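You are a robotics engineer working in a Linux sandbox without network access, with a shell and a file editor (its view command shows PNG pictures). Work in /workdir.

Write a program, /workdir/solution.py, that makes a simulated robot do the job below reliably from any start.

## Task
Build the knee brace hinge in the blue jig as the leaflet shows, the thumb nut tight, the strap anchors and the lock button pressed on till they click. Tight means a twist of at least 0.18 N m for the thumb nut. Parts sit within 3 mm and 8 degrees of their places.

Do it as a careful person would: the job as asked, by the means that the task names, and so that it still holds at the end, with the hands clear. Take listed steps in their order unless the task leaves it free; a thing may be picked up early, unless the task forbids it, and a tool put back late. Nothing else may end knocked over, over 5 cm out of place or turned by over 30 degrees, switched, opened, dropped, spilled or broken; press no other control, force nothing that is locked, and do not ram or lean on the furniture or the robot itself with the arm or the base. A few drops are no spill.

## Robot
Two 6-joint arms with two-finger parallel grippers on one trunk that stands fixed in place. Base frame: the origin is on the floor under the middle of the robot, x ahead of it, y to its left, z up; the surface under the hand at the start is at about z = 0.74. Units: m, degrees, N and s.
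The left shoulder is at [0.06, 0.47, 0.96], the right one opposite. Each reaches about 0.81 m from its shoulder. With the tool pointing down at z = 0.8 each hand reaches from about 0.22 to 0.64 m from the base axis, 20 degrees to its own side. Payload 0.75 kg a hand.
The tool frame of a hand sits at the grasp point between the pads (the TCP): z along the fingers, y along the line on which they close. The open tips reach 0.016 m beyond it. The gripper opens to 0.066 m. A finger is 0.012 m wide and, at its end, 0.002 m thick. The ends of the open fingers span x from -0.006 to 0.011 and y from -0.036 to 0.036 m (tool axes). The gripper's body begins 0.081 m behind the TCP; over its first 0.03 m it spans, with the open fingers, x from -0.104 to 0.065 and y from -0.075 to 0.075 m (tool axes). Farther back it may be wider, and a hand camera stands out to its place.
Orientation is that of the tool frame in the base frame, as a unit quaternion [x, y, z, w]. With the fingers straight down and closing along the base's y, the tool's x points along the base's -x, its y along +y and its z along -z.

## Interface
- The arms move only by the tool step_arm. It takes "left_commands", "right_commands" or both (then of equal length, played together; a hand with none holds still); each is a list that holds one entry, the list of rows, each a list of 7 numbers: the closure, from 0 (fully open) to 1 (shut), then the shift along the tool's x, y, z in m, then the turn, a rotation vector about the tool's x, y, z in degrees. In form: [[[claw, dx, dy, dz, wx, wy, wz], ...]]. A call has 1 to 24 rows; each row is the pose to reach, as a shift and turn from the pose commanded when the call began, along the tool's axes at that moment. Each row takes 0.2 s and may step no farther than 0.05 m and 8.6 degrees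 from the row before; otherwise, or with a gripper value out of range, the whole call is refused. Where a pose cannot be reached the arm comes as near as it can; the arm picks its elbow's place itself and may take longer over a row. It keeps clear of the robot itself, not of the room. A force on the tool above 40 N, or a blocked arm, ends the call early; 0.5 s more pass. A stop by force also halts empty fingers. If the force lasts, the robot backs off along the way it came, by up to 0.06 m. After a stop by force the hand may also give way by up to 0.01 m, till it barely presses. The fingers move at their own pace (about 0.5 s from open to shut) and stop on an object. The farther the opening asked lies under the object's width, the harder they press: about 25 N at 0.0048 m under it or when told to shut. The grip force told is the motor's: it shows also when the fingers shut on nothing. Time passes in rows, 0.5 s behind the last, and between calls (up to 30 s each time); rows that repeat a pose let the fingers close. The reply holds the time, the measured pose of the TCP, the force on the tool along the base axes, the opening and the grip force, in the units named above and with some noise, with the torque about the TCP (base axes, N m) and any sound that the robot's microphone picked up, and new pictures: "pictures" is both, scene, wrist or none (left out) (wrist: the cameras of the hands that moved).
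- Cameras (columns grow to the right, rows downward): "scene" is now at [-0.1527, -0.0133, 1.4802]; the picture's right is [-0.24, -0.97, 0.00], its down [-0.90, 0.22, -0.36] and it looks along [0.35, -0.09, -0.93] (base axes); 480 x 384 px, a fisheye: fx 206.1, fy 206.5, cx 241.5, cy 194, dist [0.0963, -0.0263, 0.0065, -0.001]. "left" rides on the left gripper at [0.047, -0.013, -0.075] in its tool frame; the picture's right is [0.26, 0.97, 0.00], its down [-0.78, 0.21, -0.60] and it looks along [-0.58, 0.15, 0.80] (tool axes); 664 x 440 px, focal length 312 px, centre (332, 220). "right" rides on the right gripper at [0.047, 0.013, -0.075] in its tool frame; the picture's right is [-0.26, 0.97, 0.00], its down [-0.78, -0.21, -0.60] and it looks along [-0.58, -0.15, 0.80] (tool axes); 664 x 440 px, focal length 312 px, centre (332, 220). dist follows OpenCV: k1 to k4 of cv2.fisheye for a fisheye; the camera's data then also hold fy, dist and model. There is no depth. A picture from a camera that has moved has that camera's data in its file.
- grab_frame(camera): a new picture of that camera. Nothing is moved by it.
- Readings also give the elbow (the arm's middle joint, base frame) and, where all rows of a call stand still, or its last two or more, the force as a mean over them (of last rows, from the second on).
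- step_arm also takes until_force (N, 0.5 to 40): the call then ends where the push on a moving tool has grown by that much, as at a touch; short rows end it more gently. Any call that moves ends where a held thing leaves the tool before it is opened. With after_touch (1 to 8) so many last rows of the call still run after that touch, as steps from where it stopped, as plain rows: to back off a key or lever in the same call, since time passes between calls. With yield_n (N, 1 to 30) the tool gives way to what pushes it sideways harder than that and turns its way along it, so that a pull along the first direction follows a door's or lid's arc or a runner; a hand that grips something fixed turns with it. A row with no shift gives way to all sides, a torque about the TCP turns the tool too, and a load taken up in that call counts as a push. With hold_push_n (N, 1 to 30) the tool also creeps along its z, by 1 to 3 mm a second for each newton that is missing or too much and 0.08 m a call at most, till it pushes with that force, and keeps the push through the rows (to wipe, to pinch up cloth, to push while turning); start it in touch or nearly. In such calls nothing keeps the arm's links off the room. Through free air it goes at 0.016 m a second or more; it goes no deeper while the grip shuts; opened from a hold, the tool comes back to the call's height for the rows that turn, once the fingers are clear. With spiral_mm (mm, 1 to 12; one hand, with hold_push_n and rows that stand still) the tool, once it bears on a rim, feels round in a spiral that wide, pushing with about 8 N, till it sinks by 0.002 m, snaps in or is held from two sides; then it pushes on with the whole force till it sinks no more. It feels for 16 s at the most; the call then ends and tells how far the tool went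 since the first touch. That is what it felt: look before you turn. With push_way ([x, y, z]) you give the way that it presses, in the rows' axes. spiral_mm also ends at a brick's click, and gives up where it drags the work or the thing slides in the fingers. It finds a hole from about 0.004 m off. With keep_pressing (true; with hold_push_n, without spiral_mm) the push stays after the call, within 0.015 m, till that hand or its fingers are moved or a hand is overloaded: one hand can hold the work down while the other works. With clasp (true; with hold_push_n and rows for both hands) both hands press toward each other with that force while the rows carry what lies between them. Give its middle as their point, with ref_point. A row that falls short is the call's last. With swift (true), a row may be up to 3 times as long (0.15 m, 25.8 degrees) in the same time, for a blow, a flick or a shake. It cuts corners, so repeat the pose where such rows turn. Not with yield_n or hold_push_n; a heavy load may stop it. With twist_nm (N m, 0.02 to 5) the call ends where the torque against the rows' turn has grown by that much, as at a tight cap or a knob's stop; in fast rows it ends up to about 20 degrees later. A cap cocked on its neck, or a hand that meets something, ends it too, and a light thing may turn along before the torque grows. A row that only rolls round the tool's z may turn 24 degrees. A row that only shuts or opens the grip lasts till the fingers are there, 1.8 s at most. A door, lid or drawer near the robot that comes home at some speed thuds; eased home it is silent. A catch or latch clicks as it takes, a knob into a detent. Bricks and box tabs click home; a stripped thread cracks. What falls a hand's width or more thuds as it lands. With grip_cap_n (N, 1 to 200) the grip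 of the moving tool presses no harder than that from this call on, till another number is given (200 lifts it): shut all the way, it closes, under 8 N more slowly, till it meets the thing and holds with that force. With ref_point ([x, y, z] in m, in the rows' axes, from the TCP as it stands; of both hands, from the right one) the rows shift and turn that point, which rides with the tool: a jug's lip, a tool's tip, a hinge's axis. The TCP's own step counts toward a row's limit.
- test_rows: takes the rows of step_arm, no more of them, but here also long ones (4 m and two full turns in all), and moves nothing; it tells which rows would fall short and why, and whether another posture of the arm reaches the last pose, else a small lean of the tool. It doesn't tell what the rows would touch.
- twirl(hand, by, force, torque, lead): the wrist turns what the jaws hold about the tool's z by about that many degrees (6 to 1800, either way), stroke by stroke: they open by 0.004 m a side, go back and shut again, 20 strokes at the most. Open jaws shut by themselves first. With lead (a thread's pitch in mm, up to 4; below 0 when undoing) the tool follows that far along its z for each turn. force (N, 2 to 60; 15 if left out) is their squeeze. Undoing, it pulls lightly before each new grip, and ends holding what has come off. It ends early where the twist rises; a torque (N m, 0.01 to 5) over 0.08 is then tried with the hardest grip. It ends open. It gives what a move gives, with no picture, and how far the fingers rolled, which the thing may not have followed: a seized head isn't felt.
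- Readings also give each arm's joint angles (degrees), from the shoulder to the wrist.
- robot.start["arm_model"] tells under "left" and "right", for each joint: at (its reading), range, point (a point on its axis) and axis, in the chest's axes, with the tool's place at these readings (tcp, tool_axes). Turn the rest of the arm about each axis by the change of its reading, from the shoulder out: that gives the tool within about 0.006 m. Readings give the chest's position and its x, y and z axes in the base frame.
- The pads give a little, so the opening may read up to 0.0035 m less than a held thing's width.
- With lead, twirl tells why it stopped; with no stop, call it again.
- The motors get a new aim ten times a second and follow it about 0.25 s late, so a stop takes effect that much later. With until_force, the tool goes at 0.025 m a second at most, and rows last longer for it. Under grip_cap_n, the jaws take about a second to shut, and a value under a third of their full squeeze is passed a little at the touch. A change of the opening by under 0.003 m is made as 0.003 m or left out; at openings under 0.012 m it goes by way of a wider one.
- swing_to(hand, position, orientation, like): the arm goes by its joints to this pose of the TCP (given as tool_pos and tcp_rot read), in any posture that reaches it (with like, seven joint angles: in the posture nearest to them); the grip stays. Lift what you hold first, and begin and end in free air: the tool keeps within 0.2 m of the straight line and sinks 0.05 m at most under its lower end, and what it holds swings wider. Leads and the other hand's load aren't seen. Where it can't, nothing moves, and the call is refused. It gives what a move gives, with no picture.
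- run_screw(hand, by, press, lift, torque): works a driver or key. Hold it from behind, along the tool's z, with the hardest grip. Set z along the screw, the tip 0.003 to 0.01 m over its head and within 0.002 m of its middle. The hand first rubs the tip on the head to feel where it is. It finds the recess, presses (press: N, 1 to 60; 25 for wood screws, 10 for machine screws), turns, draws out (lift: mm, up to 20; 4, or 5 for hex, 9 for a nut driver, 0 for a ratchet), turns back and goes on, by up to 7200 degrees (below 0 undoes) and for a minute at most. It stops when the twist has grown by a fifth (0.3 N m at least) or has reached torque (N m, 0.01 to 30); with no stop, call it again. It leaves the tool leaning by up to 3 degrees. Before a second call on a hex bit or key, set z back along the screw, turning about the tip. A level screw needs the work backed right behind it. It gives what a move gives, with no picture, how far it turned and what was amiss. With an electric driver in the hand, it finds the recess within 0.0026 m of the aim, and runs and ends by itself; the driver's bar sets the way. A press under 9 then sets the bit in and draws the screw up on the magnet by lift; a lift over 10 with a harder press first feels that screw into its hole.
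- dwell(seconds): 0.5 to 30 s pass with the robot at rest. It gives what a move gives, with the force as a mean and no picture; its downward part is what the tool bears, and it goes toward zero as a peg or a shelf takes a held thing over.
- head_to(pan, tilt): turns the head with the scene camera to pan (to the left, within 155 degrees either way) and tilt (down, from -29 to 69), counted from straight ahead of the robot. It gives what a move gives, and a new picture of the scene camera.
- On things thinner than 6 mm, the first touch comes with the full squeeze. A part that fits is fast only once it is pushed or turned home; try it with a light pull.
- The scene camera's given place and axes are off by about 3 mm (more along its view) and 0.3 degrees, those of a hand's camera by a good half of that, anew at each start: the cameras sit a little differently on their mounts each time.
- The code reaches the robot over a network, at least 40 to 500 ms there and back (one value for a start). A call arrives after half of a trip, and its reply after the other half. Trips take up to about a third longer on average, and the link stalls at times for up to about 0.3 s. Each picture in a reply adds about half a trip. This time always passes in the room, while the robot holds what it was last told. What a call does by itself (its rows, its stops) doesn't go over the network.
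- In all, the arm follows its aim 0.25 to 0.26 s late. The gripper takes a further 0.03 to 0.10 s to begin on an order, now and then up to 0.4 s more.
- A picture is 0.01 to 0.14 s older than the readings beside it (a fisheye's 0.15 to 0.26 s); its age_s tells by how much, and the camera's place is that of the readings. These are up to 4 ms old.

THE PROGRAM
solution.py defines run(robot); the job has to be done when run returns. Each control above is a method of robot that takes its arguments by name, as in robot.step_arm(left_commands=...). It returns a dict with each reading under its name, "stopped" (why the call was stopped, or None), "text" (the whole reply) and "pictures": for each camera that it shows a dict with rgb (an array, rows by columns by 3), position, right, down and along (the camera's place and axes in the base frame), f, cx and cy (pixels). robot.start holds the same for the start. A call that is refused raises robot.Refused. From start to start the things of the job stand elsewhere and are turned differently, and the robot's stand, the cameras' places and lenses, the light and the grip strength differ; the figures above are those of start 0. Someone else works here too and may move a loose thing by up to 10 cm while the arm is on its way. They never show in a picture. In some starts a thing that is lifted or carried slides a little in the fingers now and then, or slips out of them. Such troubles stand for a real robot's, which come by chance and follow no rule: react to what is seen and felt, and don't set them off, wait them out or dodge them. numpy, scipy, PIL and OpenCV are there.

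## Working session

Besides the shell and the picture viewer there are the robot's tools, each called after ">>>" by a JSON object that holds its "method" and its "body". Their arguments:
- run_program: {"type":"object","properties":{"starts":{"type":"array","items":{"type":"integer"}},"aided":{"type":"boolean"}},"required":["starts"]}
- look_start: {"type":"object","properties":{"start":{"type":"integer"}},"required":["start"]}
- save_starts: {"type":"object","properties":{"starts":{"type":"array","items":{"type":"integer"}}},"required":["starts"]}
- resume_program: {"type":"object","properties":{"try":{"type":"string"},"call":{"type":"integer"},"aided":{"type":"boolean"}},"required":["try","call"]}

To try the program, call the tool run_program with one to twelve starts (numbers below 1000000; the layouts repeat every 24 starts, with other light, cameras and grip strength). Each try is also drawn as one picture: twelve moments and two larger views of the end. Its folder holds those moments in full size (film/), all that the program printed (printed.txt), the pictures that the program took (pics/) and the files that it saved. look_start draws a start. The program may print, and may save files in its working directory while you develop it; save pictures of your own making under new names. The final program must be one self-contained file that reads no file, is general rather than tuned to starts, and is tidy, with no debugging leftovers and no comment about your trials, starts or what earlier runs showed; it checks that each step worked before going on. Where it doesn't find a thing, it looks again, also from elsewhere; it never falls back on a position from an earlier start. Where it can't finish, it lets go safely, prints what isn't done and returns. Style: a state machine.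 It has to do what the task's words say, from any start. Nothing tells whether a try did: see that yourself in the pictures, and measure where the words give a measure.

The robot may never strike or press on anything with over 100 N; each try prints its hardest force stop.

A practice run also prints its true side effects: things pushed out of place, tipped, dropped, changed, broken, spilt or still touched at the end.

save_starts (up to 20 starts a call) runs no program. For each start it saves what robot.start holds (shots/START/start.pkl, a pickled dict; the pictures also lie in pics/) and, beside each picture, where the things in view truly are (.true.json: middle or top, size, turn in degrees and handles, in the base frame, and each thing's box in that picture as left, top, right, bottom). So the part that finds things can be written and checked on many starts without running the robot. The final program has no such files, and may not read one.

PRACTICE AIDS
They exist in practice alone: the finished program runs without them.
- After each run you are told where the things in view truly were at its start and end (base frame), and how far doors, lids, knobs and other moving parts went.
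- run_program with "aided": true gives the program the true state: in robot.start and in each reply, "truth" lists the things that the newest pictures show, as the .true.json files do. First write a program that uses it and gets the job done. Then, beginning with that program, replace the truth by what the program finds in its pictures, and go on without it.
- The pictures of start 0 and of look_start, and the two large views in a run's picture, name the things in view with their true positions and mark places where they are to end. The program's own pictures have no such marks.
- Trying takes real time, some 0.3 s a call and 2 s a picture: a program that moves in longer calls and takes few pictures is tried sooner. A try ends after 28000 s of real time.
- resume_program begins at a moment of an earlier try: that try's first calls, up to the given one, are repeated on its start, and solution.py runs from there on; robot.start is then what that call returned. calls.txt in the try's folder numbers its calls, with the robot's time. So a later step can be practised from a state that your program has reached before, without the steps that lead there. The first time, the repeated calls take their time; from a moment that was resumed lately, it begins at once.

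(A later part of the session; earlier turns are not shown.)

```bash
cd /workdir; cat src/i_job.py
```

```text
# ---------------------------------------------------------------- the job

SEATED = spread(0.8 * MM, 2 * DEG, 2 * DEG, 3 * MM)
ON_TRAY = level(1.5 * MM, 2 * DEG)
SOFT_GRIP = {"pad": 7}
PRESS_FORCES, TIGHT_TWIST = (29, 33, 33), 0.27
# Where a part may be set down to be taken anew: in the tray's frame, and on either side of the table.
TRAY_SPOTS = [pose([0, y * MM, 7.3 * MM]) for y in (20, 60)]
TABLE_SPOTS = [pose([x, y * side, TABLE_Z]) for x in (0.55, 0.64) for y in (0.32, 0.41, 0.5) for side in (1, -1)]
# Where to try a part that doesn't go in: mm along and across the hand's direction.
SEARCH = ((0, 0), (-0.5, 0), (-1.8, 0), (1.3, 0), (-0.3, 1.4), (-0.3, -1.4), (-3, 0), (0, 0))
# Where the left hand looks for things (x, y, tilt of the hand, turn of the hand); the right one mirrors it.
VIEWS = ((0.44, 0.39, 0, 0), (0.6, 0.4, 5, 25), (0.4, 0.33, 0, 20), (0.69, 0.36, 15, 0), (0.58, 0.29, 5, -20),
         (0.77, 0.34, 22, -15), (0.45, 0.5, 0, 0), (0.72, 0.48, 18, 10), (0.68, 0.22, 20, 15), (0.46, 0.12, 0, 0))


def in_fingers(part, shift, angle):
    """Covariance for a held part that may slide by shift (mm along the tool's axes) and turn about the fingertips."""
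    about = lever(part.local[:3, 3] - GRIP_POINT)
    return about @ np.diag(np.square([*np.multiply(shift, MM), angle, angle, angle])) @ about.T


def viewpoint(hand, x, y, tilt, swivel=0, distance=0.3):
    """The pose from which the hand's camera sees a point of the table clear of the fingers."""
    rotation = leaning(heading_to(hand, (x, y)) + swivel * DEG, tilt * DEG)
    seen = camera_mount(hand)[:3, 3] + distance * np.array([-0.38, 0.08 * SIDE[hand], 0.92])
    return pose([x, y, TABLE_Z] - rotation @ seen, rotation)


def side_view(hand, x, y, tilt, swivel):
    return viewpoint(hand, x, y * SIDE[hand], tilt, swivel * SIDE[hand])


def views_of(point, distance):
    """Ways to look at a point from above, the nearer hand's first, as (hand, pose)."""
    reach = {hand: norm(point[:2] - shoulder(hand)[:2]) for hand in HANDS}
    return [(hand, viewpoint(hand, *point[:2], np.clip((reach[hand] + 0.3 - distance - 0.46) * 90, 0, 32), swivel, distance))
            for swivel in (0, 25 * SIDE[min(HANDS, key=reach.get)]) for hand in sorted(HANDS, key=reach.get) if reach[hand] < 0.82]


def resting_pose(hand):
    return pose([0.34, 0.43 * SIDE[hand], 0.94], leaning(-0.15 * SIDE[hand], 0))


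class Job:
    """A state machine: each state is a method that returns the next one."""

    def __init__(self, robot):
        self.robot = robot
        self.scene = Scene(robot)
        self.arms = self.scene.arms
        self.placed = []
        self.part = self.plan = self.stroke = None
        self.origin = self.stopover = self.last_seen = None
        self.aside = np.zeros(3)
        self.tries = self.strokes = self.stops = self.upsets = 0
        self.twists = [0.08]
        self.struck = None

    @property
    def step(self):
        return STEPS[len(self.placed)]

    def run(self, state):
        while state:
            LOG("state", job=self, state=state)
            try:
                state = state()
            except Interrupted as interruption:
                self.struck, self.upsets = interruption.args[0], self.upsets + 1
                state = self.recover if self.upsets < 20 else self.report
            except self.robot.Refused:
                state = self.report if state == self.give_up else self.give_up

    # ------------------------------------------------------------ moving about

    def go(self, arm, goal):
        """Travel to goal over everything, with the other arm out of the way."""
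        other = self.arms[HANDS[1 - HANDS.index(arm.hand)]]
        way = np.linspace(arm.tool.world()[:2, 3], goal[:2, 3], 10)
        if np.linalg.norm(way - other.tool.world()[:2, 3], axis=1).min() < 0.38:
            self.rest(other)
        self.cross(arm, goal)

    def rest(self, arm):
        if norm(gap(arm.tool.world(), resting_pose(arm.hand))[:3]) > 0.05:
            self.cross(arm, resting_pose(arm.hand))

    def load(self, arm):
        """Points on the hand and on what it holds, in the tool's frame."""
        held = [thing for thing in self.scene.things if thing.parent is arm.tool]
        return np.vstack([hand_skin(arm.opening)[::3]] + [apply(thing.local, solid.corners) for thing in held for solid in thing.kind.solids])

    def cross(self, arm, goal):
        relief, load = Relief(self.scene.standing()), self.load(arm)
        arm.travel(goal, lambda tool: relief.rise(apply(tool, load), 15) + 0.014)

    def lift(self, arm, least):
        """Go straight up until the hand and its load are clear of all that stands near."""
        arm.rise(max(least, Relief(self.scene.standing()).rise(apply(arm.tool.world(), self.load(arm)), 8) + 0.008))

    def come_down(self, arm, goal, point, tolerance, look=lambda: True):
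        """Bring a point of the hand down to its place at the pose goal(), unless a last look on the way fails."""
        for attempt in range(5):
            ways = arm.hover(goal())
            LOG("hover", arm=arm, goal=goal(), point=point())
            if attempt in (0, 2) and not look():
                return False
            lack, within = ways @ arm.lacking(goal(), point()), tolerance * (1 + 0.2 * attempt)
            near = -within < lack.min() and lack.max() < 2.3 * SLANT * GLIDE + within
            if (near or attempt == 4) and arm.glide(goal(), point(), ways) < within:
                break
        return True

    def scan(self, hand, view, floor=0.0):
        arm = self.arms[hand]
        arm.open_on_the_way(FULL_OPENING)
        self.go(arm, view)
        self.scene.take_stock(arm, self.scene.photograph(arm), self.missing(), floor)

    # ------------------------------------------------------------ parts and their seats

    def loose(self, name):
        return [thing for thing in self.scene.things if thing.name == name and not thing.lost and thing not in self.placed]

    def missing(self):
        names = [step.name for step in STEPS[len(self.placed):]]
        return [name for name in sorted(set(names)) for _ in range(names.count(name) - len(self.loose(name)))]

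    def base(self):
        return self.scene.jig if self.step.on is None else self.placed[self.step.on]

    def guides(self):
        """The placed parts whose pins or holes the part of this step has to meet, and the top one on the post."""
        steps = [] if self.step.on is None else [self.step.on, *BAR_CUFFS.get(self.step.name, ())]
        on_post = [part for part, step in zip(self.placed, STEPS) if step.on == HUB == self.step.on]
        return [self.placed[k] for k in steps] + on_post[-1:]

    def stir(self):
        """Whatever is touched may shift within its play."""
        for part in self.placed[HUB:HUB + 1] + self.guides():
            part.loosen(level(0.4 * MM, 0.15 * DEG) * (1 if part.parent is self.scene.jig else 0.25))

    def seat(self):
        """Where the part of this step belongs, given how the parts under it lie."""
        step, jig = self.step, self.scene.jig.world()
        base = inverse(jig) @ self.base().world()
        x, y, _ = apply(base, [step.x * MM, step.y * MM, (step.z + step.gate) * MM - base[2, 3]])
        studs = np.array([apply(inverse(jig), self.placed[k].world()[:3, 3])[:2] - [x, y] for k in BAR_CUFFS.get(step.name, ())])
        if len(studs):
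            yaw = -np.mean(studs[:, 0] / studs[:, 1])
        elif step.name in ("button", "anchor"):
            yaw = yaw_of(inverse(jig) @ self.placed[THIGH_BAR if y > 0 else CALF_BAR].world())
        else:
            yaw = -y / 0.038 if step.name == "plate" else 0.0
        return jig @ pose([x, y, step.z * MM], rot_z(yaw))

    def target(self):
        """Where the part is going, turned the way in which it is to go in."""
        if self.stopover is not None:
            return self.stopover
        seat, period = self.seat(), self.part.kind.period * DEG
        turned = yaw_of(self.plan.seat) - yaw_of(seat)
        return seat @ yawed(round(turned / period) * period if period > 90 * DEG else turned)

    def plan_for(self, part, spots):
        """How to take a part to its seat: by way of one of the spots, if there are any."""
        task = (self.arms.values(), Relief(self.scene.standing(part)), part.kind, part.world(), self.seat(), self.step)
        return plan_relay(*task, spots) if spots else plan_move(*task)

    def over(self, height, back=0.0):
        """The hand's pose that holds the part so high over where it is going."""
        return backed(shifted(self.target(), self.aside) @ inverse(self.part.local), height, back)

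    def look_at_held(self, *others):
        part, arm = self.part, self.plan.arm
        if part.name in SOFT_GRIP:
            part.kind = squeezed(KINDS[part.name], arm.opening)
        return self.scene.look(arm, *others, part)

    def held_point(self):
        return self.part.local[:3, 3]

    def height(self):
        """How far the part is above its seat."""
        return (self.part.world() - self.seat())[2, 3]

    def grip_height(self):
        """How far the fingertips are above where they will be with the part in its seat."""
        return -self.plan.arm.lacking(self.over(0), GRIP_POINT)[2]

    def lower(self, height):
        """Sink the held part to this height over its seat. Tells whether it has gone in so far."""
        part, arm = self.part, self.plan.arm
        arm.sink(self.over(height), self.held_point())
        part.loosen(0.1 * part.play)
        self.stir()
        self.look_at_held()
        LOG(f"entered {height / MM:.0f} at {self.height() / MM:.1f} tilt {tilt_of(part.world()) / DEG:.1f}", arm=arm, goal=self.over(height), point=self.held_point())
        caught = self.step.on is None and tilt_of(part.world()) > 4 * DEG
        return self.height() < height + 2.8 * MM and norm(gap(part.world(), self.seat())[:2]) < 4 * MM and not caught

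    def sits(self):
        off, period = gap(self.part.world(), self.seat()), self.part.kind.period * DEG
        turned = abs(wrap(yaw_of(self.part.world()) - yaw_of(self.seat()), period)) if period > 90 * DEG else 0.0
        LOG(f"sits {self.part.name} {(off[:3] / MM).round(1)} tilt {tilt_of(self.part.world()) / DEG:.1f} turned {turned / DEG:.1f}")
        return norm(off[:2]) < 3 * MM and off[2] < 1.8 * MM and tilt_of(self.part.world()) < 3 * DEG and turned < 8 * DEG

    def lose(self):
        self.part.lost, self.last_seen = True, self.part.world()[:3, 3]

    # ------------------------------------------------------------ states: finding things

    def start(self):
        for hand, arm in self.arms.items():
            self.scene.calibrate(arm, arm.shot(self.robot.start["pictures"][hand]))
            arm.swing(resting_pose(hand))
        for pan, tilt in ((0, 50), (10, 40), (-10, 60)):
            picture = self.robot.head_to(pan=pan, tilt=tilt)["pictures"]["scene"]
            jig, tray = (find_board(picture, KINDS[name].solids[0], tint) for name, tint in (("jig", 1), ("tray", -1)))
            if jig is not None and tray is not None:
                break
        else:
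            return self.give_up
        rough = spread(6 * MM, 0.01 * DEG, 1.2 * DEG, 0.05 * MM)
        self.scene.jig, self.scene.tray = self.scene.add("jig", None, jig, rough, None), self.scene.add("tray", None, tray, rough, None)
        for name, *at in TRAY_PLACES:
            self.scene.add(name, self.scene.tray, pose(np.array(at) * MM), level(0.7 * MM, 0.3 * DEG), ON_TRAY)
        return self.survey

    def survey(self):
        """Each hand first finds its own errors by the jig and the tray, and then the loose parts on its side."""
        for hand in HANDS[::-1]:
            arm = self.arms[hand]
            for view in ((0.5, 0.14, 0, 0), (0.52, 0.18, 10, -20), (0.5, 0.1, 0, 20)):
                self.go(arm, side_view(hand, *view))
                if self.scene.photograph(arm).anchored:
                    break
            else:
                return self.give_up
            self.scan(hand, side_view(hand, *VIEWS[0]))
        for view, hand in itertools.product(VIEWS[1:5], HANDS[::-1]):
            if self.missing():
                self.scan(hand, side_view(hand, *view))
        LOG(f"missing {self.missing()}")
        return self.choose

    def search(self):
        """Look for the part of this step: first about where it was last seen, then all over the table."""
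        before = len(self.loose(self.step.name))
        near = [] if self.last_seen is None else views_of(self.last_seen, 0.28)
        for k, (hand, view) in enumerate(near + [(hand, side_view(hand, *view)) for view in VIEWS for hand in HANDS]):
            self.scan(hand, view, 13 * MM if k < len(near) else 0.0)
            if len(self.loose(self.step.name)) > before:
                self.last_seen = None
                return self.choose
        return self.give_up

    def choose(self):
        """Settle which part to take for this step, with which hand and by which grip."""
        if len(self.placed) == len(STEPS):
            return self.withdraw
        self.tries += 1
        if self.tries > 7:
            return self.give_up
        for spots in ([], [self.scene.tray.world() @ spot for spot in TRAY_SPOTS], TABLE_SPOTS):
            options = [(plan, part) for part in self.loose(self.step.name) if (plan := self.plan_for(part, spots))]
            if options:
                break
        else:
            return self.search
        self.plan, self.part = min(options, key=lambda option: option[0].cost)
        self.stopover, self.aside = self.plan.seat if spots else None, np.zeros(3)
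        self.part.local = inverse(self.part.outer()) @ self.plan.start
        LOG(f"plan {self.step.name} {self.plan.arm.hand} cost {self.plan.cost:.1f} tilt {180 - tilt_of(self.plan.hold) / DEG:.0f} drop {self.plan.drop / MM:.1f} relay {bool(spots)} width {self.plan.width / MM:.0f} skew {self.plan.skew / DEG:.0f}")
        return self.pick

    # ------------------------------------------------------------ states: moving a part

    def pick(self):
        part, plan, arm = self.part, self.plan, self.plan.arm

        def grasp(up=0.0, back=0.0):
            return backed(part.world() @ yawed(plan.skew) @ plan.hold, up, back)

        def in_place():
            part.lost = not self.scene.look(arm, part)[0]
            moved = gap(part.world(), plan.start)
            return not part.lost and norm(moved[:3]) < 0.01 and norm(moved[3:]) < 10 * DEG

        arm.open_on_the_way(plan.opening)
        self.go(arm, grasp(0.055, 0.035))
        if not (in_place() and self.come_down(arm, grasp, lambda: GRIP_POINT, 1.2 * MM, in_place)):
            self.last_seen = part.world()[:3, 3]
            return self.search if part.lost else self.choose
        LOG("grasp", arm=arm, goal=grasp())
        arm.grip(0, grip_cap_n=SOFT_GRIP.get(part.name, 200))
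        LOG(f"  opening {arm.opening / MM:.1f} of {plan.width / MM:.0f}")
        arm.held_width = plan.width * (0.7 if part.name in SOFT_GRIP else 1)
        if not arm.holds() or arm.opening > plan.width + 2 * MM + abs(plan.skew) * 0.015:
            arm.grip(plan.opening)
            self.lift(arm, 0.03)
            part.loosen(part.play)
            return self.choose
        self.origin = part.world()
        part.local = part.local @ yawed(plan.skew)
        part.hand_over(arm.tool)
        part.play = in_fingers(part, (2.5, 1.5, 2.5), 5 * DEG)
        part.loosen(in_fingers(part, (0.4, 1.5, 0.4), 0.7 * DEG) + part.play * abs(plan.skew) * 3)
        across = lever(GRIP_POINT - inverse(plan.hold)[:3, 3])[1] / (0.3 * MM)
        self.scene.belief.absorb(arm.tool, part, Fit(inverse(plan.hold), np.outer(across, across), np.zeros(6), 1, 1))
        self.lift(arm, 0.03)
        return self.place if self.stopover is None else self.set_down

    def set_down(self):
        """Leave the part at the stopover, to be taken anew."""
        part, plan, arm = self.part, self.plan, self.plan.arm
        self.aside = np.zeros(3)
        self.go(arm, self.over(0.03))
        self.look_at_held()
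        self.come_down(arm, lambda: self.over(3 * MM), self.held_point, 1.5 * MM)
        arm.sink(self.over(0), self.held_point())
        arm.grip(plan.width + 2 * LET_GO)
        part.put(None, self.stopover, level(2 * MM, 3 * DEG), LOOSE)
        self.lift(arm, 0.03)
        return self.choose

    def place(self):
        """Bring the part over its seat and lower it in. Where it is held up, try a little to the side."""
        plan, arm, step = self.plan, self.plan.arm, self.step
        gate = step.gate * MM
        stages = [gate - 6 * MM, plan.drop] if gate - plan.drop > 15 * MM else [plan.drop]

        def look():
            return self.look_at_held(*self.guides())

        for aside in SEARCH:
            self.go(arm, self.over(gate + 0.025, 0.03))
            look()
            if not within_reach(arm, self.over(plan.drop)):
                break
            self.aside = rot_z(heading_of(arm.tool.world())) @ [*aside, 0] * MM
            self.come_down(arm, lambda: self.over(gate + 1.5 * MM), self.held_point, step.within * MM, look)
            if all(self.lower(height) for height in stages):
                return self.release
            arm.rise(gate + 12 * MM - min(self.height(), self.grip_height()), 0.006)
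            self.part.loosen(0.1 * self.part.play)
        self.stopover = self.origin
        return self.set_down

    def release(self):
        part, plan, arm, base = self.part, self.plan, self.plan.arm, self.base()
        arm.grip(plan.width + 2 * LET_GO)
        play = 0.7 * MM if base is self.scene.jig else 0.35 * MM
        part.put(base, inverse(base.world()) @ self.target(), spread(play, 0.3 * DEG, 1.2 * DEG, 0.3 * MM), SEATED)
        self.stir()
        self.lift(arm, 0.02)
        arm.open_on_the_way(FULL_OPENING)
        return self.check

    def check(self):
        """See that the part sits in its seat; if it doesn't, it is taken anew."""
        part, arm = self.part, self.plan.arm
        views = [(arm.hand, backed(arm.tool.world(), 0.015, 0.04))] + views_of(part.world()[:3, 3], 0.22)
        seen = False
        for hand, view in views:
            self.arms[hand].open_on_the_way(FULL_OPENING)
            self.go(self.arms[hand], view)
            if self.scene.look(self.arms[hand], part, *self.guides())[0]:
                if self.sits():
                    return self.reach_nut if part.name == "nut" else self.press if self.step.home else self.next_step
                seen = True
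        if seen:
            return self.choose
        self.lose()
        return self.search

    def next_step(self):
        self.placed.append(self.part)
        self.tries = 0
        return self.choose

    # ------------------------------------------------------------ states: screwing and pressing home

    def stroke_start(self):
        return shifted(self.stroke.hold, self.part.world()[:3, 3])

    def reach_nut(self):
        nut = self.part
        self.stroke = plan_stroke(self.arms.values(), Relief(self.scene.standing(nut)), raised(self.seat(), -self.step.home * MM))
        arm = self.stroke.arm
        LOG(f"stroke {arm.hand} {self.stroke.angle / DEG:.0f}")
        arm.open_on_the_way(NUT_OPENING)
        self.go(arm, backed(self.stroke_start(), 0.04, 0.02))
        self.scene.look(arm, nut)
        self.come_down(arm, self.stroke_start, lambda: GRIP_POINT, 2 * MM)
        return self.screw

    def wind(self, start, centre, pieces):
        """Grip the nut and turn it through a stroke, piece by piece. Tells whether the twist rose to tight on the way."""
        arm, angle = self.stroke.arm, self.stroke.angle / pieces
        arm.open_on_the_way(0)
        for k in range(1, pieces + 1):
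            end = raised(swivelled(start, centre, -k * angle), -1.5 * MM * k / pieces)
            arm.swivel(end, centre, -angle, free=False, fingers_first=k == 1, grip_cap_n=200)
            LOG(f"turned {k}/{pieces} twist {arm.twist(centre):.2f}", arm=arm, goal=end)
            if arm.twist(centre) > np.median(self.twists) + TIGHT_TWIST:
                arm.slide(arm.tool.world(), free=False)
                return True
            self.twists.append(arm.twist(centre))
        return False

    def screw(self):
        """One stroke. The nut is tight when it is down and two strokes in a row end on the twist."""
        nut, arm = self.part, self.stroke.arm
        centre, start, heading = nut.world()[:3, 3], self.stroke_start(), heading_of(arm.tool.world())
        left = self.height() + self.step.home * MM
        tight = self.wind(start, centre, int(self.stroke.angle / ((13 if left < 1.1 * MM or self.stops else 45) * DEG)) + 1)
        turned, gripped = wrap(heading - heading_of(arm.tool.world())), arm.opening > 0.03
        self.strokes, self.stops = self.strokes + 1, self.stops + 1 if tight and gripped and left < 2.2 * MM else 0
        arm.open_on_the_way(NUT_OPENING)
        arm.swivel(start, centre, turned, fingers_first=True)
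        nut.local = nut.local @ yawed(-turned)
        nut.loosen(spread(0.1 * MM, 0.1 * DEG, 8 * DEG, 0.4 * MM))
        self.placed[HUB].loosen(level(0.4 * MM, 0))
        seen = self.scene.look(arm, nut)[0]
        LOG(f"stroke {self.strokes} turned {turned / DEG:.0f} tight {tight} height {self.height() / MM:.1f}", arm=arm, goal=self.stroke_start())
        worn_out = self.strokes * self.stroke.angle > 24 * np.pi
        if self.stops < 2 and (seen or gripped) and not worn_out:
            return self.screw
        self.lift(arm, 0.03)
        for part in self.placed:
            part.loosen(level(0.4 * MM, 0.5 * DEG))
        return self.next_step if self.stops >= 2 else self.give_up if worn_out else self.check

    def press(self):
        """Set the fingertips on the part and press until it clicks."""
        part = self.part
        press = plan_press(self.arms.values(), Relief(self.scene.standing(part)), part.world())
        arm = press.arm

        def touch():
            return raised(part.world() @ press.hold, 1 * MM)

        for force in PRESS_FORCES:
            arm.open_on_the_way(FULL_OPENING)
            self.go(arm, backed(touch(), 0.03, 0.015))
            self.scene.look(arm, part)
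            arm.open_on_the_way(PRESS_OPENING)
            self.come_down(arm, touch, lambda: TIP_CORNER, 1.5 * MM)
            arm.sink(raised(touch(), -1.5 * MM), TIP_CORNER)
            arm.creep(35 * MM, force, arm.giving_way())
            LOG(f"pressed {arm.hand} {180 - tilt_of(press.hold) / DEG:.0f}", arm=arm, goal=touch(), point=TIP_CORNER)
            clicked = arm.heard("click", "snap")
            arm.rise(0.025)
            part.loosen(spread(0.3 * MM, 0.3 * DEG, 1 * DEG, 1.5 * MM))
            self.scene.look(arm, part)
            LOG(f"clicked {clicked} height {self.height() / MM:.1f}")
            if clicked or self.height() < (0.6 - self.step.home) * MM:
                return self.next_step
        return self.give_up

    # ------------------------------------------------------------ states: trouble, and the end

    def recover(self):
        """After a stop or a slip: get the hand clear, and go on with what it still holds."""
        part, arm = self.part, self.struck
        carried = part is not None and part.parent is arm.tool
        arm.send([arm.command] * 2) if carried and arm.holds() else arm.grip(min(FULL_OPENING, max(arm.opening + 2 * LET_GO, 0.02)))
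        if carried and arm.held_width and not arm.flipped():
            part.loosen(part.play)
            self.lift(arm, 0.02)
            return self.place if self.stopover is None else self.set_down
        if carried:
            self.lose()
            part.put(None, self.origin, level(2 * MM, 3 * DEG), LOOSE)
            part.lost = True
        self.lift(arm, 0.03)
        if arm.flipped():
            arm.rise(0.1)
            arm.swing(resting_pose(arm.hand))
        if part is None:
            return self.survey
        return self.search if carried else self.check if part.parent is self.base() else self.choose

    def give_up(self):
        """Let go safely: what is held goes back to where it was taken from."""
        if self.part is not None and isinstance(self.part.parent, Tool):
            self.stopover = self.origin
            self.set_down()
        return self.withdraw

    def withdraw(self):
        for arm in self.arms.values():
            self.rest(arm)
        return self.report

    def report(self):
        left = [step.name for step in STEPS[len(self.placed):]]
        print("Not done: " + ", ".join(left) if left else "The hinge is built.")


def run(robot):
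    job = Job(robot)
    job.run(job.start)
```

```bash
cd /workdir; cat src/f_arm.py src/h_plan.py
```

```text
# ---------------------------------------------------------------- moving soft arms

# The last stretch down to a goal: its height, and how much it slants.
GLIDE, SLANT = 9.6 * MM, 0.17


class Interrupted(Exception):
    """A move was stopped, or what the hand held has left the fingers."""


class Slack:
    """Learns how far from its command each joint comes to rest: sag under weight, and friction against its way."""

    # Per joint, in degrees: sag, sag per N m more than the usual load, friction, friction per N m more.
    USUAL = np.array([[0, 0, 0.22, 0], [1.4, 0.15, 0.78, 0.07], [0.5, 0.15, 0.46, 0.05],
                      [0, 1.1, 0.14, 0], [0.07, 0.4, 0.1, 0], [0, 0, 0.27, 0]]) * DEG
    DOUBT = np.array([[0.03, 0, 0.06, 0], [0.15, 0.04, 0.1, 0.02], [0.2, 0.2, 0.1, 0.08],
                      [0.08, 0.6, 0.05, 0], [0.1, 0.5, 0.06, 0.1], [0.08, 0, 0.08, 0]]) * DEG
    LOAD = np.array([0, 8.5, 3.8, 0, 0, 0])

    def __init__(self, hand):
        self.hand = hand
        self.values = self.USUAL.ravel()
        self.cov = np.diag(np.r_[self.DOUBT.ravel() ** 2, np.diag(spread(0.5 * MM, 0.1 * DEG))])

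    def terms(self, q, way):
        load = weight_torques(self.hand, q) - self.LOAD
        return (np.eye(6)[:, :, None] * np.c_[np.ones(6), load, -way, -way * load]).reshape(6, 24)

    def command(self, q, way):
        """The pose to command so that the joints, each going its way (1, -1, or 0 for staying), rest at q."""
        return forward(self.hand, q - self.terms(q, way) @ self.values)[0]

    def doubt_command(self, cov):
        self.cov[24:, 24:] += cov

    def learn(self, command, q, way, moved):
        """Learn from where the joints have come to rest. Gives the pose that they show to be commanded."""
        slopes = forward(self.hand, q)[1]
        rows = np.c_[slopes @ self.terms(q, way), np.eye(6)]
        unexplained = np.where(moved, 0.04 * DEG, 1.0 * DEG)
        noise = spread(0.7 * MM, 0.12 * DEG) + slopes * unexplained ** 2 @ slopes.T
        miss = gap(self.command(q, way), command)
        self.doubt_command(spread(0.06 * MM, 0.01 * DEG))
        if miss @ np.linalg.solve(rows @ self.cov @ rows.T + noise, miss) > 40:
            LOG(f"    heal {self.hand} {(miss / ([MM] * 3 + [DEG] * 3)).round(1)}")
            self.doubt_command(np.outer(miss, miss) + spread(1 * MM, 0.1 * DEG))
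        gain = self.cov @ rows.T @ np.linalg.inv(rows @ self.cov @ rows.T + noise)
        self.cov = self.cov - gain @ rows @ self.cov
        self.values = self.values + gain[:24] @ miss
        return nudge(command, gain[24:] @ miss)


class Arm:
    WORTH_MOVING = np.array([0.02, 0.04, 0.08, 0.12, 0.1, 0.25]) * DEG
    SOFTNESS = np.array([0.3, 0.15, 0.15, 1.1, 0.4, 1.1])

    def __init__(self, robot, belief, hand):
        self.robot, self.hand = robot, hand
        self.tool = Tool(belief, hand, self.joints_in(robot.start))
        self.camera = Frame(belief, self.tool, camera_mount(hand), spread(1.2 * MM, 0.15 * DEG))
        self.slack = Slack(hand)
        self.command = None
        self.closure = 0.0
        self.held_width = 0.0
        self.opening = robot.start[hand + "_opening"]
        self.reply = robot.start
        self.whites = []

    def joints_in(self, reply):
        tool = pose(reply[self.hand + "_tool_pos"], Rotation.from_quat(reply[self.hand + "_tcp_rot"]).as_matrix())
        return joints_for(self.hand, tool)

    def read(self, reply):
        self.reply = reply
        self.opening = max(0.0, reply[self.hand + "_opening"])
        self.tool.follow(self.joints_in(reply))

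    def shot(self, picture=None):
        picture = picture or self.robot.grab_frame(camera=self.hand)["pictures"][self.hand]
        self.whites.append(table_white(picture["rgb"]))
        usual = np.median(self.whites, 0)
        return Shot(picture, usual * np.clip(self.whites[-1].mean() / usual.mean(), 0.9, 1.1))

    def fingers(self):
        return [(FINGERS[side], pose([0, side * self.opening / 2, 0])) for side in (1, -1)]

    def swing(self, tool):
        """Go by the joints through free air, which also makes the commanded pose and the wrist's posture known."""
        q = self.tool.joints(tool)
        self.command = self.slack.command(q, np.sign(q - self.tool.q))
        self.read(self.robot.swing_to(hand=self.hand, position=self.command[:3, 3].tolist(),
                                      orientation=Rotation.from_matrix(self.command[:3, :3]).as_quat().tolist(),
                                      like=np.insert((q - JOINT_ZERO) / DEG, 2, 0).round(1).tolist()))

    def flipped(self):
        return self.reply[self.hand + "_joint angles"][5] < 5

    def holds(self):
        return self.opening > self.held_width - 5.5 * MM

    def heard(self, *sounds):
        return any(sound in self.reply["text"].lower() for sound in sounds)

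    def send(self, commands, **options):
        """Command these poses row by row."""
        rows, before = [], self.command
        for command in commands:
            step = gap(command, before)
            count = int(max(norm(step[:3]) / 0.045, norm(step[3:]) / (8.4 * DEG))) + 1
            rows += [nudge(before, step * (k + 1) / count) for k in range(count)]
            before = command
        for first in range(0, len(rows), 24):
            steps = [both_halves(self.command[:3, :3].T) @ gap(command, self.command) for command in rows[first:first + 24]]
            table = [[self.closure, *step[:3].round(4).tolist(), *(step[3:] / DEG).round(2).tolist()] for step in steps]
            reply = self.robot.step_arm(**{self.hand + "_commands": [table]}, **options)
            self.command = self.command @ pose(table[-1][1:4], turn(np.multiply(table[-1][4:], DEG)))
            self.read(reply)
            if reply["stopped"]:
                self.command = forward(self.hand, self.tool.q)[0]
                self.slack.doubt_command(spread(5 * MM, 0.7 * DEG))
            if reply["stopped"] or not self.holds():
                raise Interrupted(self)

    def follow(self, path, free=True, fingers_first=False, **options):
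        """Pass through these joint angles, a row each, taking up each joint's friction before it is to move."""
        start = self.tool.q
        way, turned, commands = np.zeros(6), start.copy(), [self.command] * fingers_first
        path = [start, *path, path[-1]]
        for k, q in enumerate(path):
            ahead = path[min(k + 2, len(path) - 1)] - turned
            way = np.where(np.abs(ahead) > self.WORTH_MOVING, np.sign(ahead), way)
            turned = np.where(way * (q - turned) > 0, q, turned)
            commands.append(self.slack.command(turned, way))
        self.send(commands, **options)
        if free:
            moved = (way != 0) & (np.abs(path[-1] - path[max(0, len(path) - 6)]) > 2 * self.WORTH_MOVING)
            self.command = self.slack.learn(self.command, self.tool.q, way, moved)

    def line(self, *legs):
        """Joint angles along straight ways, each given as (goal, length of a row), easing in and out."""
        start, path = self.tool.world(), []
        for goal, pace in legs:
            step = gap(goal, start)
            path += [self.tool.joints(nudge(start, step * share)) for share in eased(max(norm(step[:3]), 0.2 * norm(step[3:])) / pace)]
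            start = goal
        return path

    def slide(self, goal, pace=0.012, free=True):
        self.follow(self.line((goal, pace)), free)

    def swivel(self, goal, centre, angle, **options):
        """Swivel the hand by angle about the upright through centre so as to end at goal."""
        start = gap(self.tool.world(), swivelled(goal, centre, -angle))
        shares = np.linspace(0, 1, int(abs(angle) / (7.6 * DEG)) + 2)[1:]
        self.follow([self.tool.joints(nudge(swivelled(goal, centre, (share - 1) * angle), start * (1 - share))) for share in shares], **options)

    def twist(self, centre):
        """The torque on the hand about the upright through centre."""
        arm = self.tool.world()[:3, 3] - centre
        return self.reply[self.hand + "_ft_torque"][2] + np.cross(arm, self.reply[self.hand + "_force"])[2]

    def inlet(self, goal):
        """Two level ways along which the hand can close in on goal while it sinks, with no joint having to turn back."""
        q = self.tool.joints(goal)
        slopes = forward(self.hand, q)[1]
        rates, levers = np.linalg.pinv(slopes, 0.003)[:, :3], np.linalg.norm(slopes[:3], axis=0)

        def turning_back(ways):
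            moves = (DOWN + SLANT * np.array([[1, 1], [0, 0], [2, 0], [0, 2], [2, 2]]) @ ways) @ rates.T * GLIDE
            return (np.clip(-np.sign(moves[0]) * moves, 0, 2 * Slack.USUAL[:, 2]) @ levers).sum()

        return min((rot_z(-SIDE[self.hand] * q[0]).T[:2] * np.array(signs)[:, None] for signs in SIGNS), key=turning_back)

    def hover(self, goal):
        """Come to rest on the slanting way down to goal, with every joint's friction taken up. Gives the inlet."""
        ways = self.inlet(goal)
        back = -(DOWN + SLANT * ways.sum(0)) * GLIDE
        self.follow(self.line((shifted(goal, 2.2 * back), 0.013), (shifted(goal, back), 0.005)))
        return ways

    def lacking(self, goal, point):
        return apply(goal, point) - apply(self.tool.world(), point)

    def glide(self, goal, point, ways):
        """From a hover, creep until a point of the hand is at its place at goal. Tells how far beside it that ends."""
        for _ in range(5):
            lack = self.lacking(goal, point)
            if lack[2] > -0.9 * MM:
                break
            down = min(-lack[2], 5 * MM)
            level = np.clip(ways @ lack * (0.95 * down / -lack[2]) ** 0.7 * 0.85, 0, 2.5 * SLANT * down) @ ways
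            self.creep(down, way=level + DOWN * creep_length(creep_rows(down)))
            LOG("glide", arm=self, goal=goal, point=point)
        return norm(self.lacking(goal, point)[:2])

    def sink(self, goal, point):
        """Lower a point of the hand gently to its height at goal, or until it is held up."""
        stalls = 0
        while -self.lacking(goal, point)[2] > 1 * MM and stalls < 2:
            before = -self.lacking(goal, point)[2]
            self.creep(before)
            LOG(f"sink {before / MM:.1f}", arm=self, goal=goal, point=point)
            stalls += -self.lacking(goal, point)[2] > 0.7 * before

    def travel(self, goal, rise):
        """Go by the joints. rise tells for a pose on the way how much higher the hand has to pass."""
        start, end = self.tool.q, self.tool.joints(goal)
        rows = max(norm(goal[:3, 3] - self.tool.world()[:3, 3]) / 0.026, np.abs(end - start).max() / (5 * DEG))
        path = np.array([start + share * (end - start) for share in [0, *eased(rows)]])
        models = [self.tool.model(q) for q in path]
        rises = np.array([max(0.0, rise(tool)) for tool, _ in models])
        order = np.arange(len(path))
        rises = (rises - 0.012 * np.abs(order - order[:, None])).max(1)
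        lifts = np.outer(rises / [slopes[2, 1] for _, slopes in models], [0, 1, 0, 0, 0, 0])
        up, down = (np.linspace(0, 1, int(rises[k] / 0.012 + 0.7), endpoint=False)[:, None] * lifts[k] for k in (0, -1))
        self.follow([*(start + up), *(path + lifts), *(end + down[::-1]), end])

    def rise(self, height, pace=0.012):
        goal = raised(self.tool.world(), height)
        for _ in range(3):
            self.slide(goal, pace)
            if self.lacking(goal, np.zeros(3))[2] < 6 * MM:
                break

    def creep(self, distance, force=3, way=DOWN):
        """Push along a way for about that far. Unlike a move to a pose, this adds no scatter."""
        rows, before = creep_rows(distance), forward(self.hand, self.tool.q)[0]
        way = gap(forward(self.hand, self.tool.joints(shifted(self.tool.world(), way / norm(way) * 5 * MM)))[0], before)[:3]
        way /= norm(way)
        self.send([self.command] * rows, hold_push_n=force, push_way=(way @ self.command[:3, :3]).round(3).tolist())
        gone, free = gap(forward(self.hand, self.tool.q)[0], before)[:3] @ way, creep_length(rows) * max(1, force / 15)
        self.command = shifted(self.command, way * min(free, gone + (1.3 * force - 1) * MM))
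        doubt = np.r_[way, 0, 0, 0] * (0.3 * MM + 0.6 * np.clip(free - gone, 0, force * MM))
        self.slack.doubt_command(np.outer(doubt, doubt))

    def giving_way(self):
        """The way in which to push so that the soft joints press straight down."""
        slopes = forward(self.hand, self.tool.q)[1][:3]
        return slopes * self.SOFTNESS @ slopes.T @ DOWN

    def open_on_the_way(self, opening):
        self.closure = float(np.clip(1 - opening / FULL_OPENING, 0, 1))
        self.held_width = 0.0

    def grip(self, opening, **options):
        self.open_on_the_way(opening)
        self.send([self.command] * 2, **options)


def creep_rows(distance):
    return int(np.clip(distance / (3.2 * MM) + 0.85, 1, 24))


def creep_length(rows):
    """How far a push of so many rows goes through free air."""
    return max(1.6, 3.2 * rows - 1.8) * MM


def eased(rows):
    shares = np.linspace(0, 1, int(rows) + 2)[1:]
    return shares ** 2 * (3 - 2 * shares)


# ---------------------------------------------------------------- choosing grips

GRIP_POINT = np.array([3.9, 0, 11]) * MM
FINGER_SKIN = {side: np.vstack([solid.skin(spacing * MM) for solid, spacing in zip(FINGERS[side], (2, 6, 10))]) for side in (1, -1)}
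BODY_SKIN = np.vstack([solid.skin(15 * MM) for solid in PALM + LENS])
LET_GO, NUT_OPENING, PRESS_OPENING = 3 * MM, 48 * MM, 13 * MM


def hand_skin(opening):
    return np.vstack([BODY_SKIN] + [FINGER_SKIN[side] + [0, side * opening / 2, 0] for side in (1, -1)])


class Relief:
    """The heights of all that stands on the table, a cell for each mm."""

    CORNER, SIZE, UNIT = np.array([0.2, -0.75]), np.array([800, 1500]), 0.5 * MM

    def __init__(self, things):
        self.maps = {0: np.zeros(self.SIZE[::-1], np.uint8)}
        pieces = [apply(thing.world(), solid.corners) for thing in things for solid in thing.kind.solids]
        for corners in sorted(pieces, key=lambda corners: corners[:, 2].max()):
            height = int(np.clip((corners[:, 2].max() - TABLE_Z) / self.UNIT + 0.5, 0, 255))
            fill_hull(self.maps[0], (corners[:, :2] - self.CORNER) / MM, height)

    def heights(self, points, margin):
        """The top of all that is within margin mm of each point, seen from above."""
        if margin not in self.maps:
            self.maps[margin] = grown(self.maps[0], margin)
        x, y = np.clip(np.rint((points[:, :2] - self.CORNER) / MM), 0, self.SIZE - 1).astype(int).T
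        return TABLE_Z + self.maps[margin][y, x] * self.UNIT

    def rise(self, points, margin):
        return (self.heights(points, margin) - points[:, 2]).max()


def within_reach(arm, tool):
    q = arm.tool.joints(tool) / DEG
    return (q > JOINT_LOW - 3).all() and (q < JOINT_HIGH + 1).all()


def posture_cost(arm, tool, depth=0.0):
    """How awkward it is for an arm to come to this pose, the last depth of the way straight down; infinite if it can't.

    An elbow that has to bend on that last way sticks at first, which takes the hand out of line.
    """
    postures = []
    for up, back in ((0, 0), (depth / 2, 0), (depth, 0), (depth + 0.025, 0), (depth + 0.05, 0.035)):
        postures.append((joints_for(arm.hand, backed(tool, up, back)) - arm.tool.errors[:6]) / DEG)
        if (postures[-1] < JOINT_LOW).any() or (postures[-1] > JOINT_HIGH).any():
            return np.inf
    _, lift, elbow, roll, bend, spin = np.transpose(postures)
    near_limits = np.square(np.maximum(0, [(lift - 75) / 3.5, (42 - elbow) / 9, (28 - bend) / 6])).sum(0)
    return np.mean(near_limits + (roll / 90) ** 2 + (spin / 90) ** 2) + 4 * (elbow[:3].max() - elbow[2])


def alike(place, kind):
    """The poses in which a thing of this kind looks as it does at place."""
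    return [place @ yawed(angle * DEG) for angle in range(0, 360, kind.period or 8)]


def best_pick(arm, relief, places, hold, width):
    """Of the poses that stand for the part, the one to take it by: (cost, pose, opening)."""
    best = (np.inf, None, None)
    for place in places:
        cost = posture_cost(arm, place @ hold)
        for room in (6, 3.5) if cost < best[0] else ():
            opening = min(FULL_OPENING, width + 2 * room * MM)
            points = apply(place @ hold, hand_skin(opening))
            if relief.rise(points, 1) < 0:
                near = sum(np.clip(relief.rise(points, margin) / MM + 1, 0, 4) for margin in (3, 5)) / 2
                best = min(best, (cost + near + (6 - room) / 2, place, opening), key=lambda option: option[0])
    return best


def best_seat(arm, relief, seats, hold, width, step):
    """Of the poses that stand for the seat, the one to set the part in: (cost, pose, height at which to let go)."""
    best = (np.inf, None, None)
    for seat in seats:
        cost = posture_cost(arm, seat @ hold, step.gate * MM)
        if cost < best[0]:
            points = apply(seat @ hold, np.vstack([hand_skin(width), hand_skin(min(FULL_OPENING, width + 2 * LET_GO))]))
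            drop = max(0.0, relief.rise(points, 2) + 1 * MM)
            if drop <= step.fall * MM:
                best = min(best, (cost + drop / 0.003 + (drop / 0.008) ** 2, seat, drop), key=lambda option: option[0])
    return best


# hold: the tool's pose in the part's frame. start, seat: the part's pose at both ends.
# skew: by how much the closing fingers turn the part.
Plan = namedtuple("Plan", "cost arm hold width start skew opening seat drop")


def plan_move(arms, relief, kind, start, seat, step, skews=(0,)):
    """The best way for one of these arms to take a part from start to the seat of a step; or None."""
    best = None
    starts, seats = alike(start, kind), alike(seat, kind)
    for arm, (way, x, y, z, width), tilt, skew in itertools.product(arms, kind.grips, range(7, 56, 4), skews):
        hold = pose(np.array([x, y, z]) * MM, leaning(way * DEG, tilt * DEG)) @ pose(-GRIP_POINT)
        cost = max(tilt, 15) / 12 + norm(np.subtract((x, y, z, width), kind.grips[0][1:])) / 18 + abs(skew) / 3
        seat_cost, seat, drop = best_seat(arm, relief, seats, hold, width * MM, step)
        if cost + seat_cost < (best.cost if best else np.inf):
            pick_cost, start, opening = best_pick(arm, relief, starts, yawed(skew * DEG) @ hold, (width + abs(skew) / 2) * MM)
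            if cost + seat_cost + pick_cost < (best.cost if best else np.inf):
                best = Plan(cost + seat_cost + pick_cost, arm, hold, width * MM, start, skew * DEG, opening, seat, drop)
    return best


def plan_relay(arms, relief, kind, start, seat, step, spots):
    """The first half of the best way by one of these spots, where the part is set down and taken anew; or None."""
    best = (np.inf, None)
    outline = np.vstack([solid.skin(5 * MM) for solid in kind.solids])
    for spot, angle in itertools.product(spots, range(0, kind.period or 1, 15)):
        spot = spot @ yawed(angle * DEG)
        second = relief.rise(apply(spot, outline), 6) < 1 * MM and plan_move(arms, relief, kind, spot, seat, step)
        first = second and second.cost < best[0] and plan_move(arms, relief, kind, start, spot, step._replace(gate=0, fall=3), (0, -10, 10, -20, 20))
        if first and first.cost + second.cost < best[0]:
            best = (first.cost + second.cost, first)
    return best[1]


def sweep(arm, relief, tool, centre, sense, opening):
    """How far a hand can swivel about the upright through centre, to the left (sense 1) or to the right (-1)."""
    skin = hand_skin(opening)
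    for steps in range(14):
        turned = swivelled(tool, centre, sense * steps * 4 * DEG)
        if posture_cost(arm, turned) > 3.5 or relief.rise(apply(turned, skin), 1) > 0:
            break
    return (steps - 1) * 4 * DEG


# hold: the tool's pose at the beginning of a stroke, from the nut's middle along the base's axes.
Stroke = namedtuple("Stroke", "arm hold angle")


def plan_stroke(arms, relief, nut):
    """The longest stroke by which one of these arms can turn the nut at this pose."""
    strokes = []
    for arm, tilt in itertools.product(arms, range(30, 56, 5)):
        centre = nut[:3, 3]
        tool = pose(centre + [0, 0, 20 * MM], leaning(heading_to(arm.hand, centre), tilt * DEG)) @ pose(-GRIP_POINT)
        left, right = (sweep(arm, relief, tool, centre, sense, NUT_OPENING) for sense in (1, -1))
        strokes.append(Stroke(arm, shifted(swivelled(tool, centre, left), -centre), left + right))
    return max(strokes, key=lambda stroke: stroke.angle)


# The lowest corners of the fingertips when the hand leans.
TIP_CORNER = np.array([8.8, 0, 16]) * MM
Press = namedtuple("Press", "cost arm hold")


def plan_press(arms, relief, place):
    """How to set the fingertips on a part at this pose, on both sides of its hole; or None."""
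    presses = []
    for arm, way, tilt in itertools.product(arms, range(0, 360, 15), range(15, 56, 4)):
        hold = pose([0, 0, 15 * MM], leaning(way * DEG, tilt * DEG)) @ pose(-TIP_CORNER)
        cost = posture_cost(arm, place @ hold) + tilt / 12
        if cost < np.inf and relief.rise(apply(raised(place, -2 * MM) @ hold, hand_skin(PRESS_OPENING)), 4) < 0:
            presses.append(Press(cost, arm, hold))
    return min(presses, key=lambda press: press.cost, default=None)


# ---------------------------------------------------------------- the leaflet

# A part's seat (mm): x and y in the frame of the part of step `on` (None: the jig), and z over the table.
# gate: how high above its seat it first meets a pin or a hole. within: how well it has to be in line there.
# fall: from how far above its seat it may be left to slide down. home: how much lower it is then screwed or pressed.
Step = namedtuple("Step", "name on x y z gate within fall home", defaults=[0])
HUB, THIGH_BAR, CALF_BAR, PLATE = 5, 7, 9, 11
STEPS = [Step("cuff", None, 0, y, top, 9, 0.9, 4) for y, top in NESTS] + [
    Step("pad", None, 0, 0, 12.2, 16.3, 0.9, 11),
    Step("hub", None, 0, 0, 22.2, 33.4, 0.8, 3),
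    Step("washer", HUB, 0, 0, 28, 40, 0.55, 16),
    Step("thigh bar", HUB, 0, 0, 31, 37, 0.55, 8),
    Step("washer", HUB, 0, 0, 35, 33, 0.55, 16),
    Step("calf bar", HUB, 0, 0, 38, 30, 0.55, 8),
    Step("washer", HUB, 0, 0, 42, 26, 0.55, 16),
    Step("plate", HUB, 0, 0, 45, 23, 0.55, 6),
    Step("green pin", PLATE, *PIN_HOLES["green pin"], 28.1, 25, 0.5, 12),
    Step("red pin", PLATE, *PIN_HOLES["red pin"], 28.1, 25, 0.5, 12),
    Step("nut", HUB, 0, 0, 60.3, 7.7, 0.5, 2, 7.3),
    Step("button", THIGH_BAR, 0, 55, 33, 7, 0.7, 2, 2),
] + [Step("anchor", k, 0, 0, top + 14, 8, 0.7, 2, 2) for k, (_, top) in enumerate(NESTS)]
BAR_CUFFS = {"thigh bar": (0, 1), "calf bar": (2, 3)}
```

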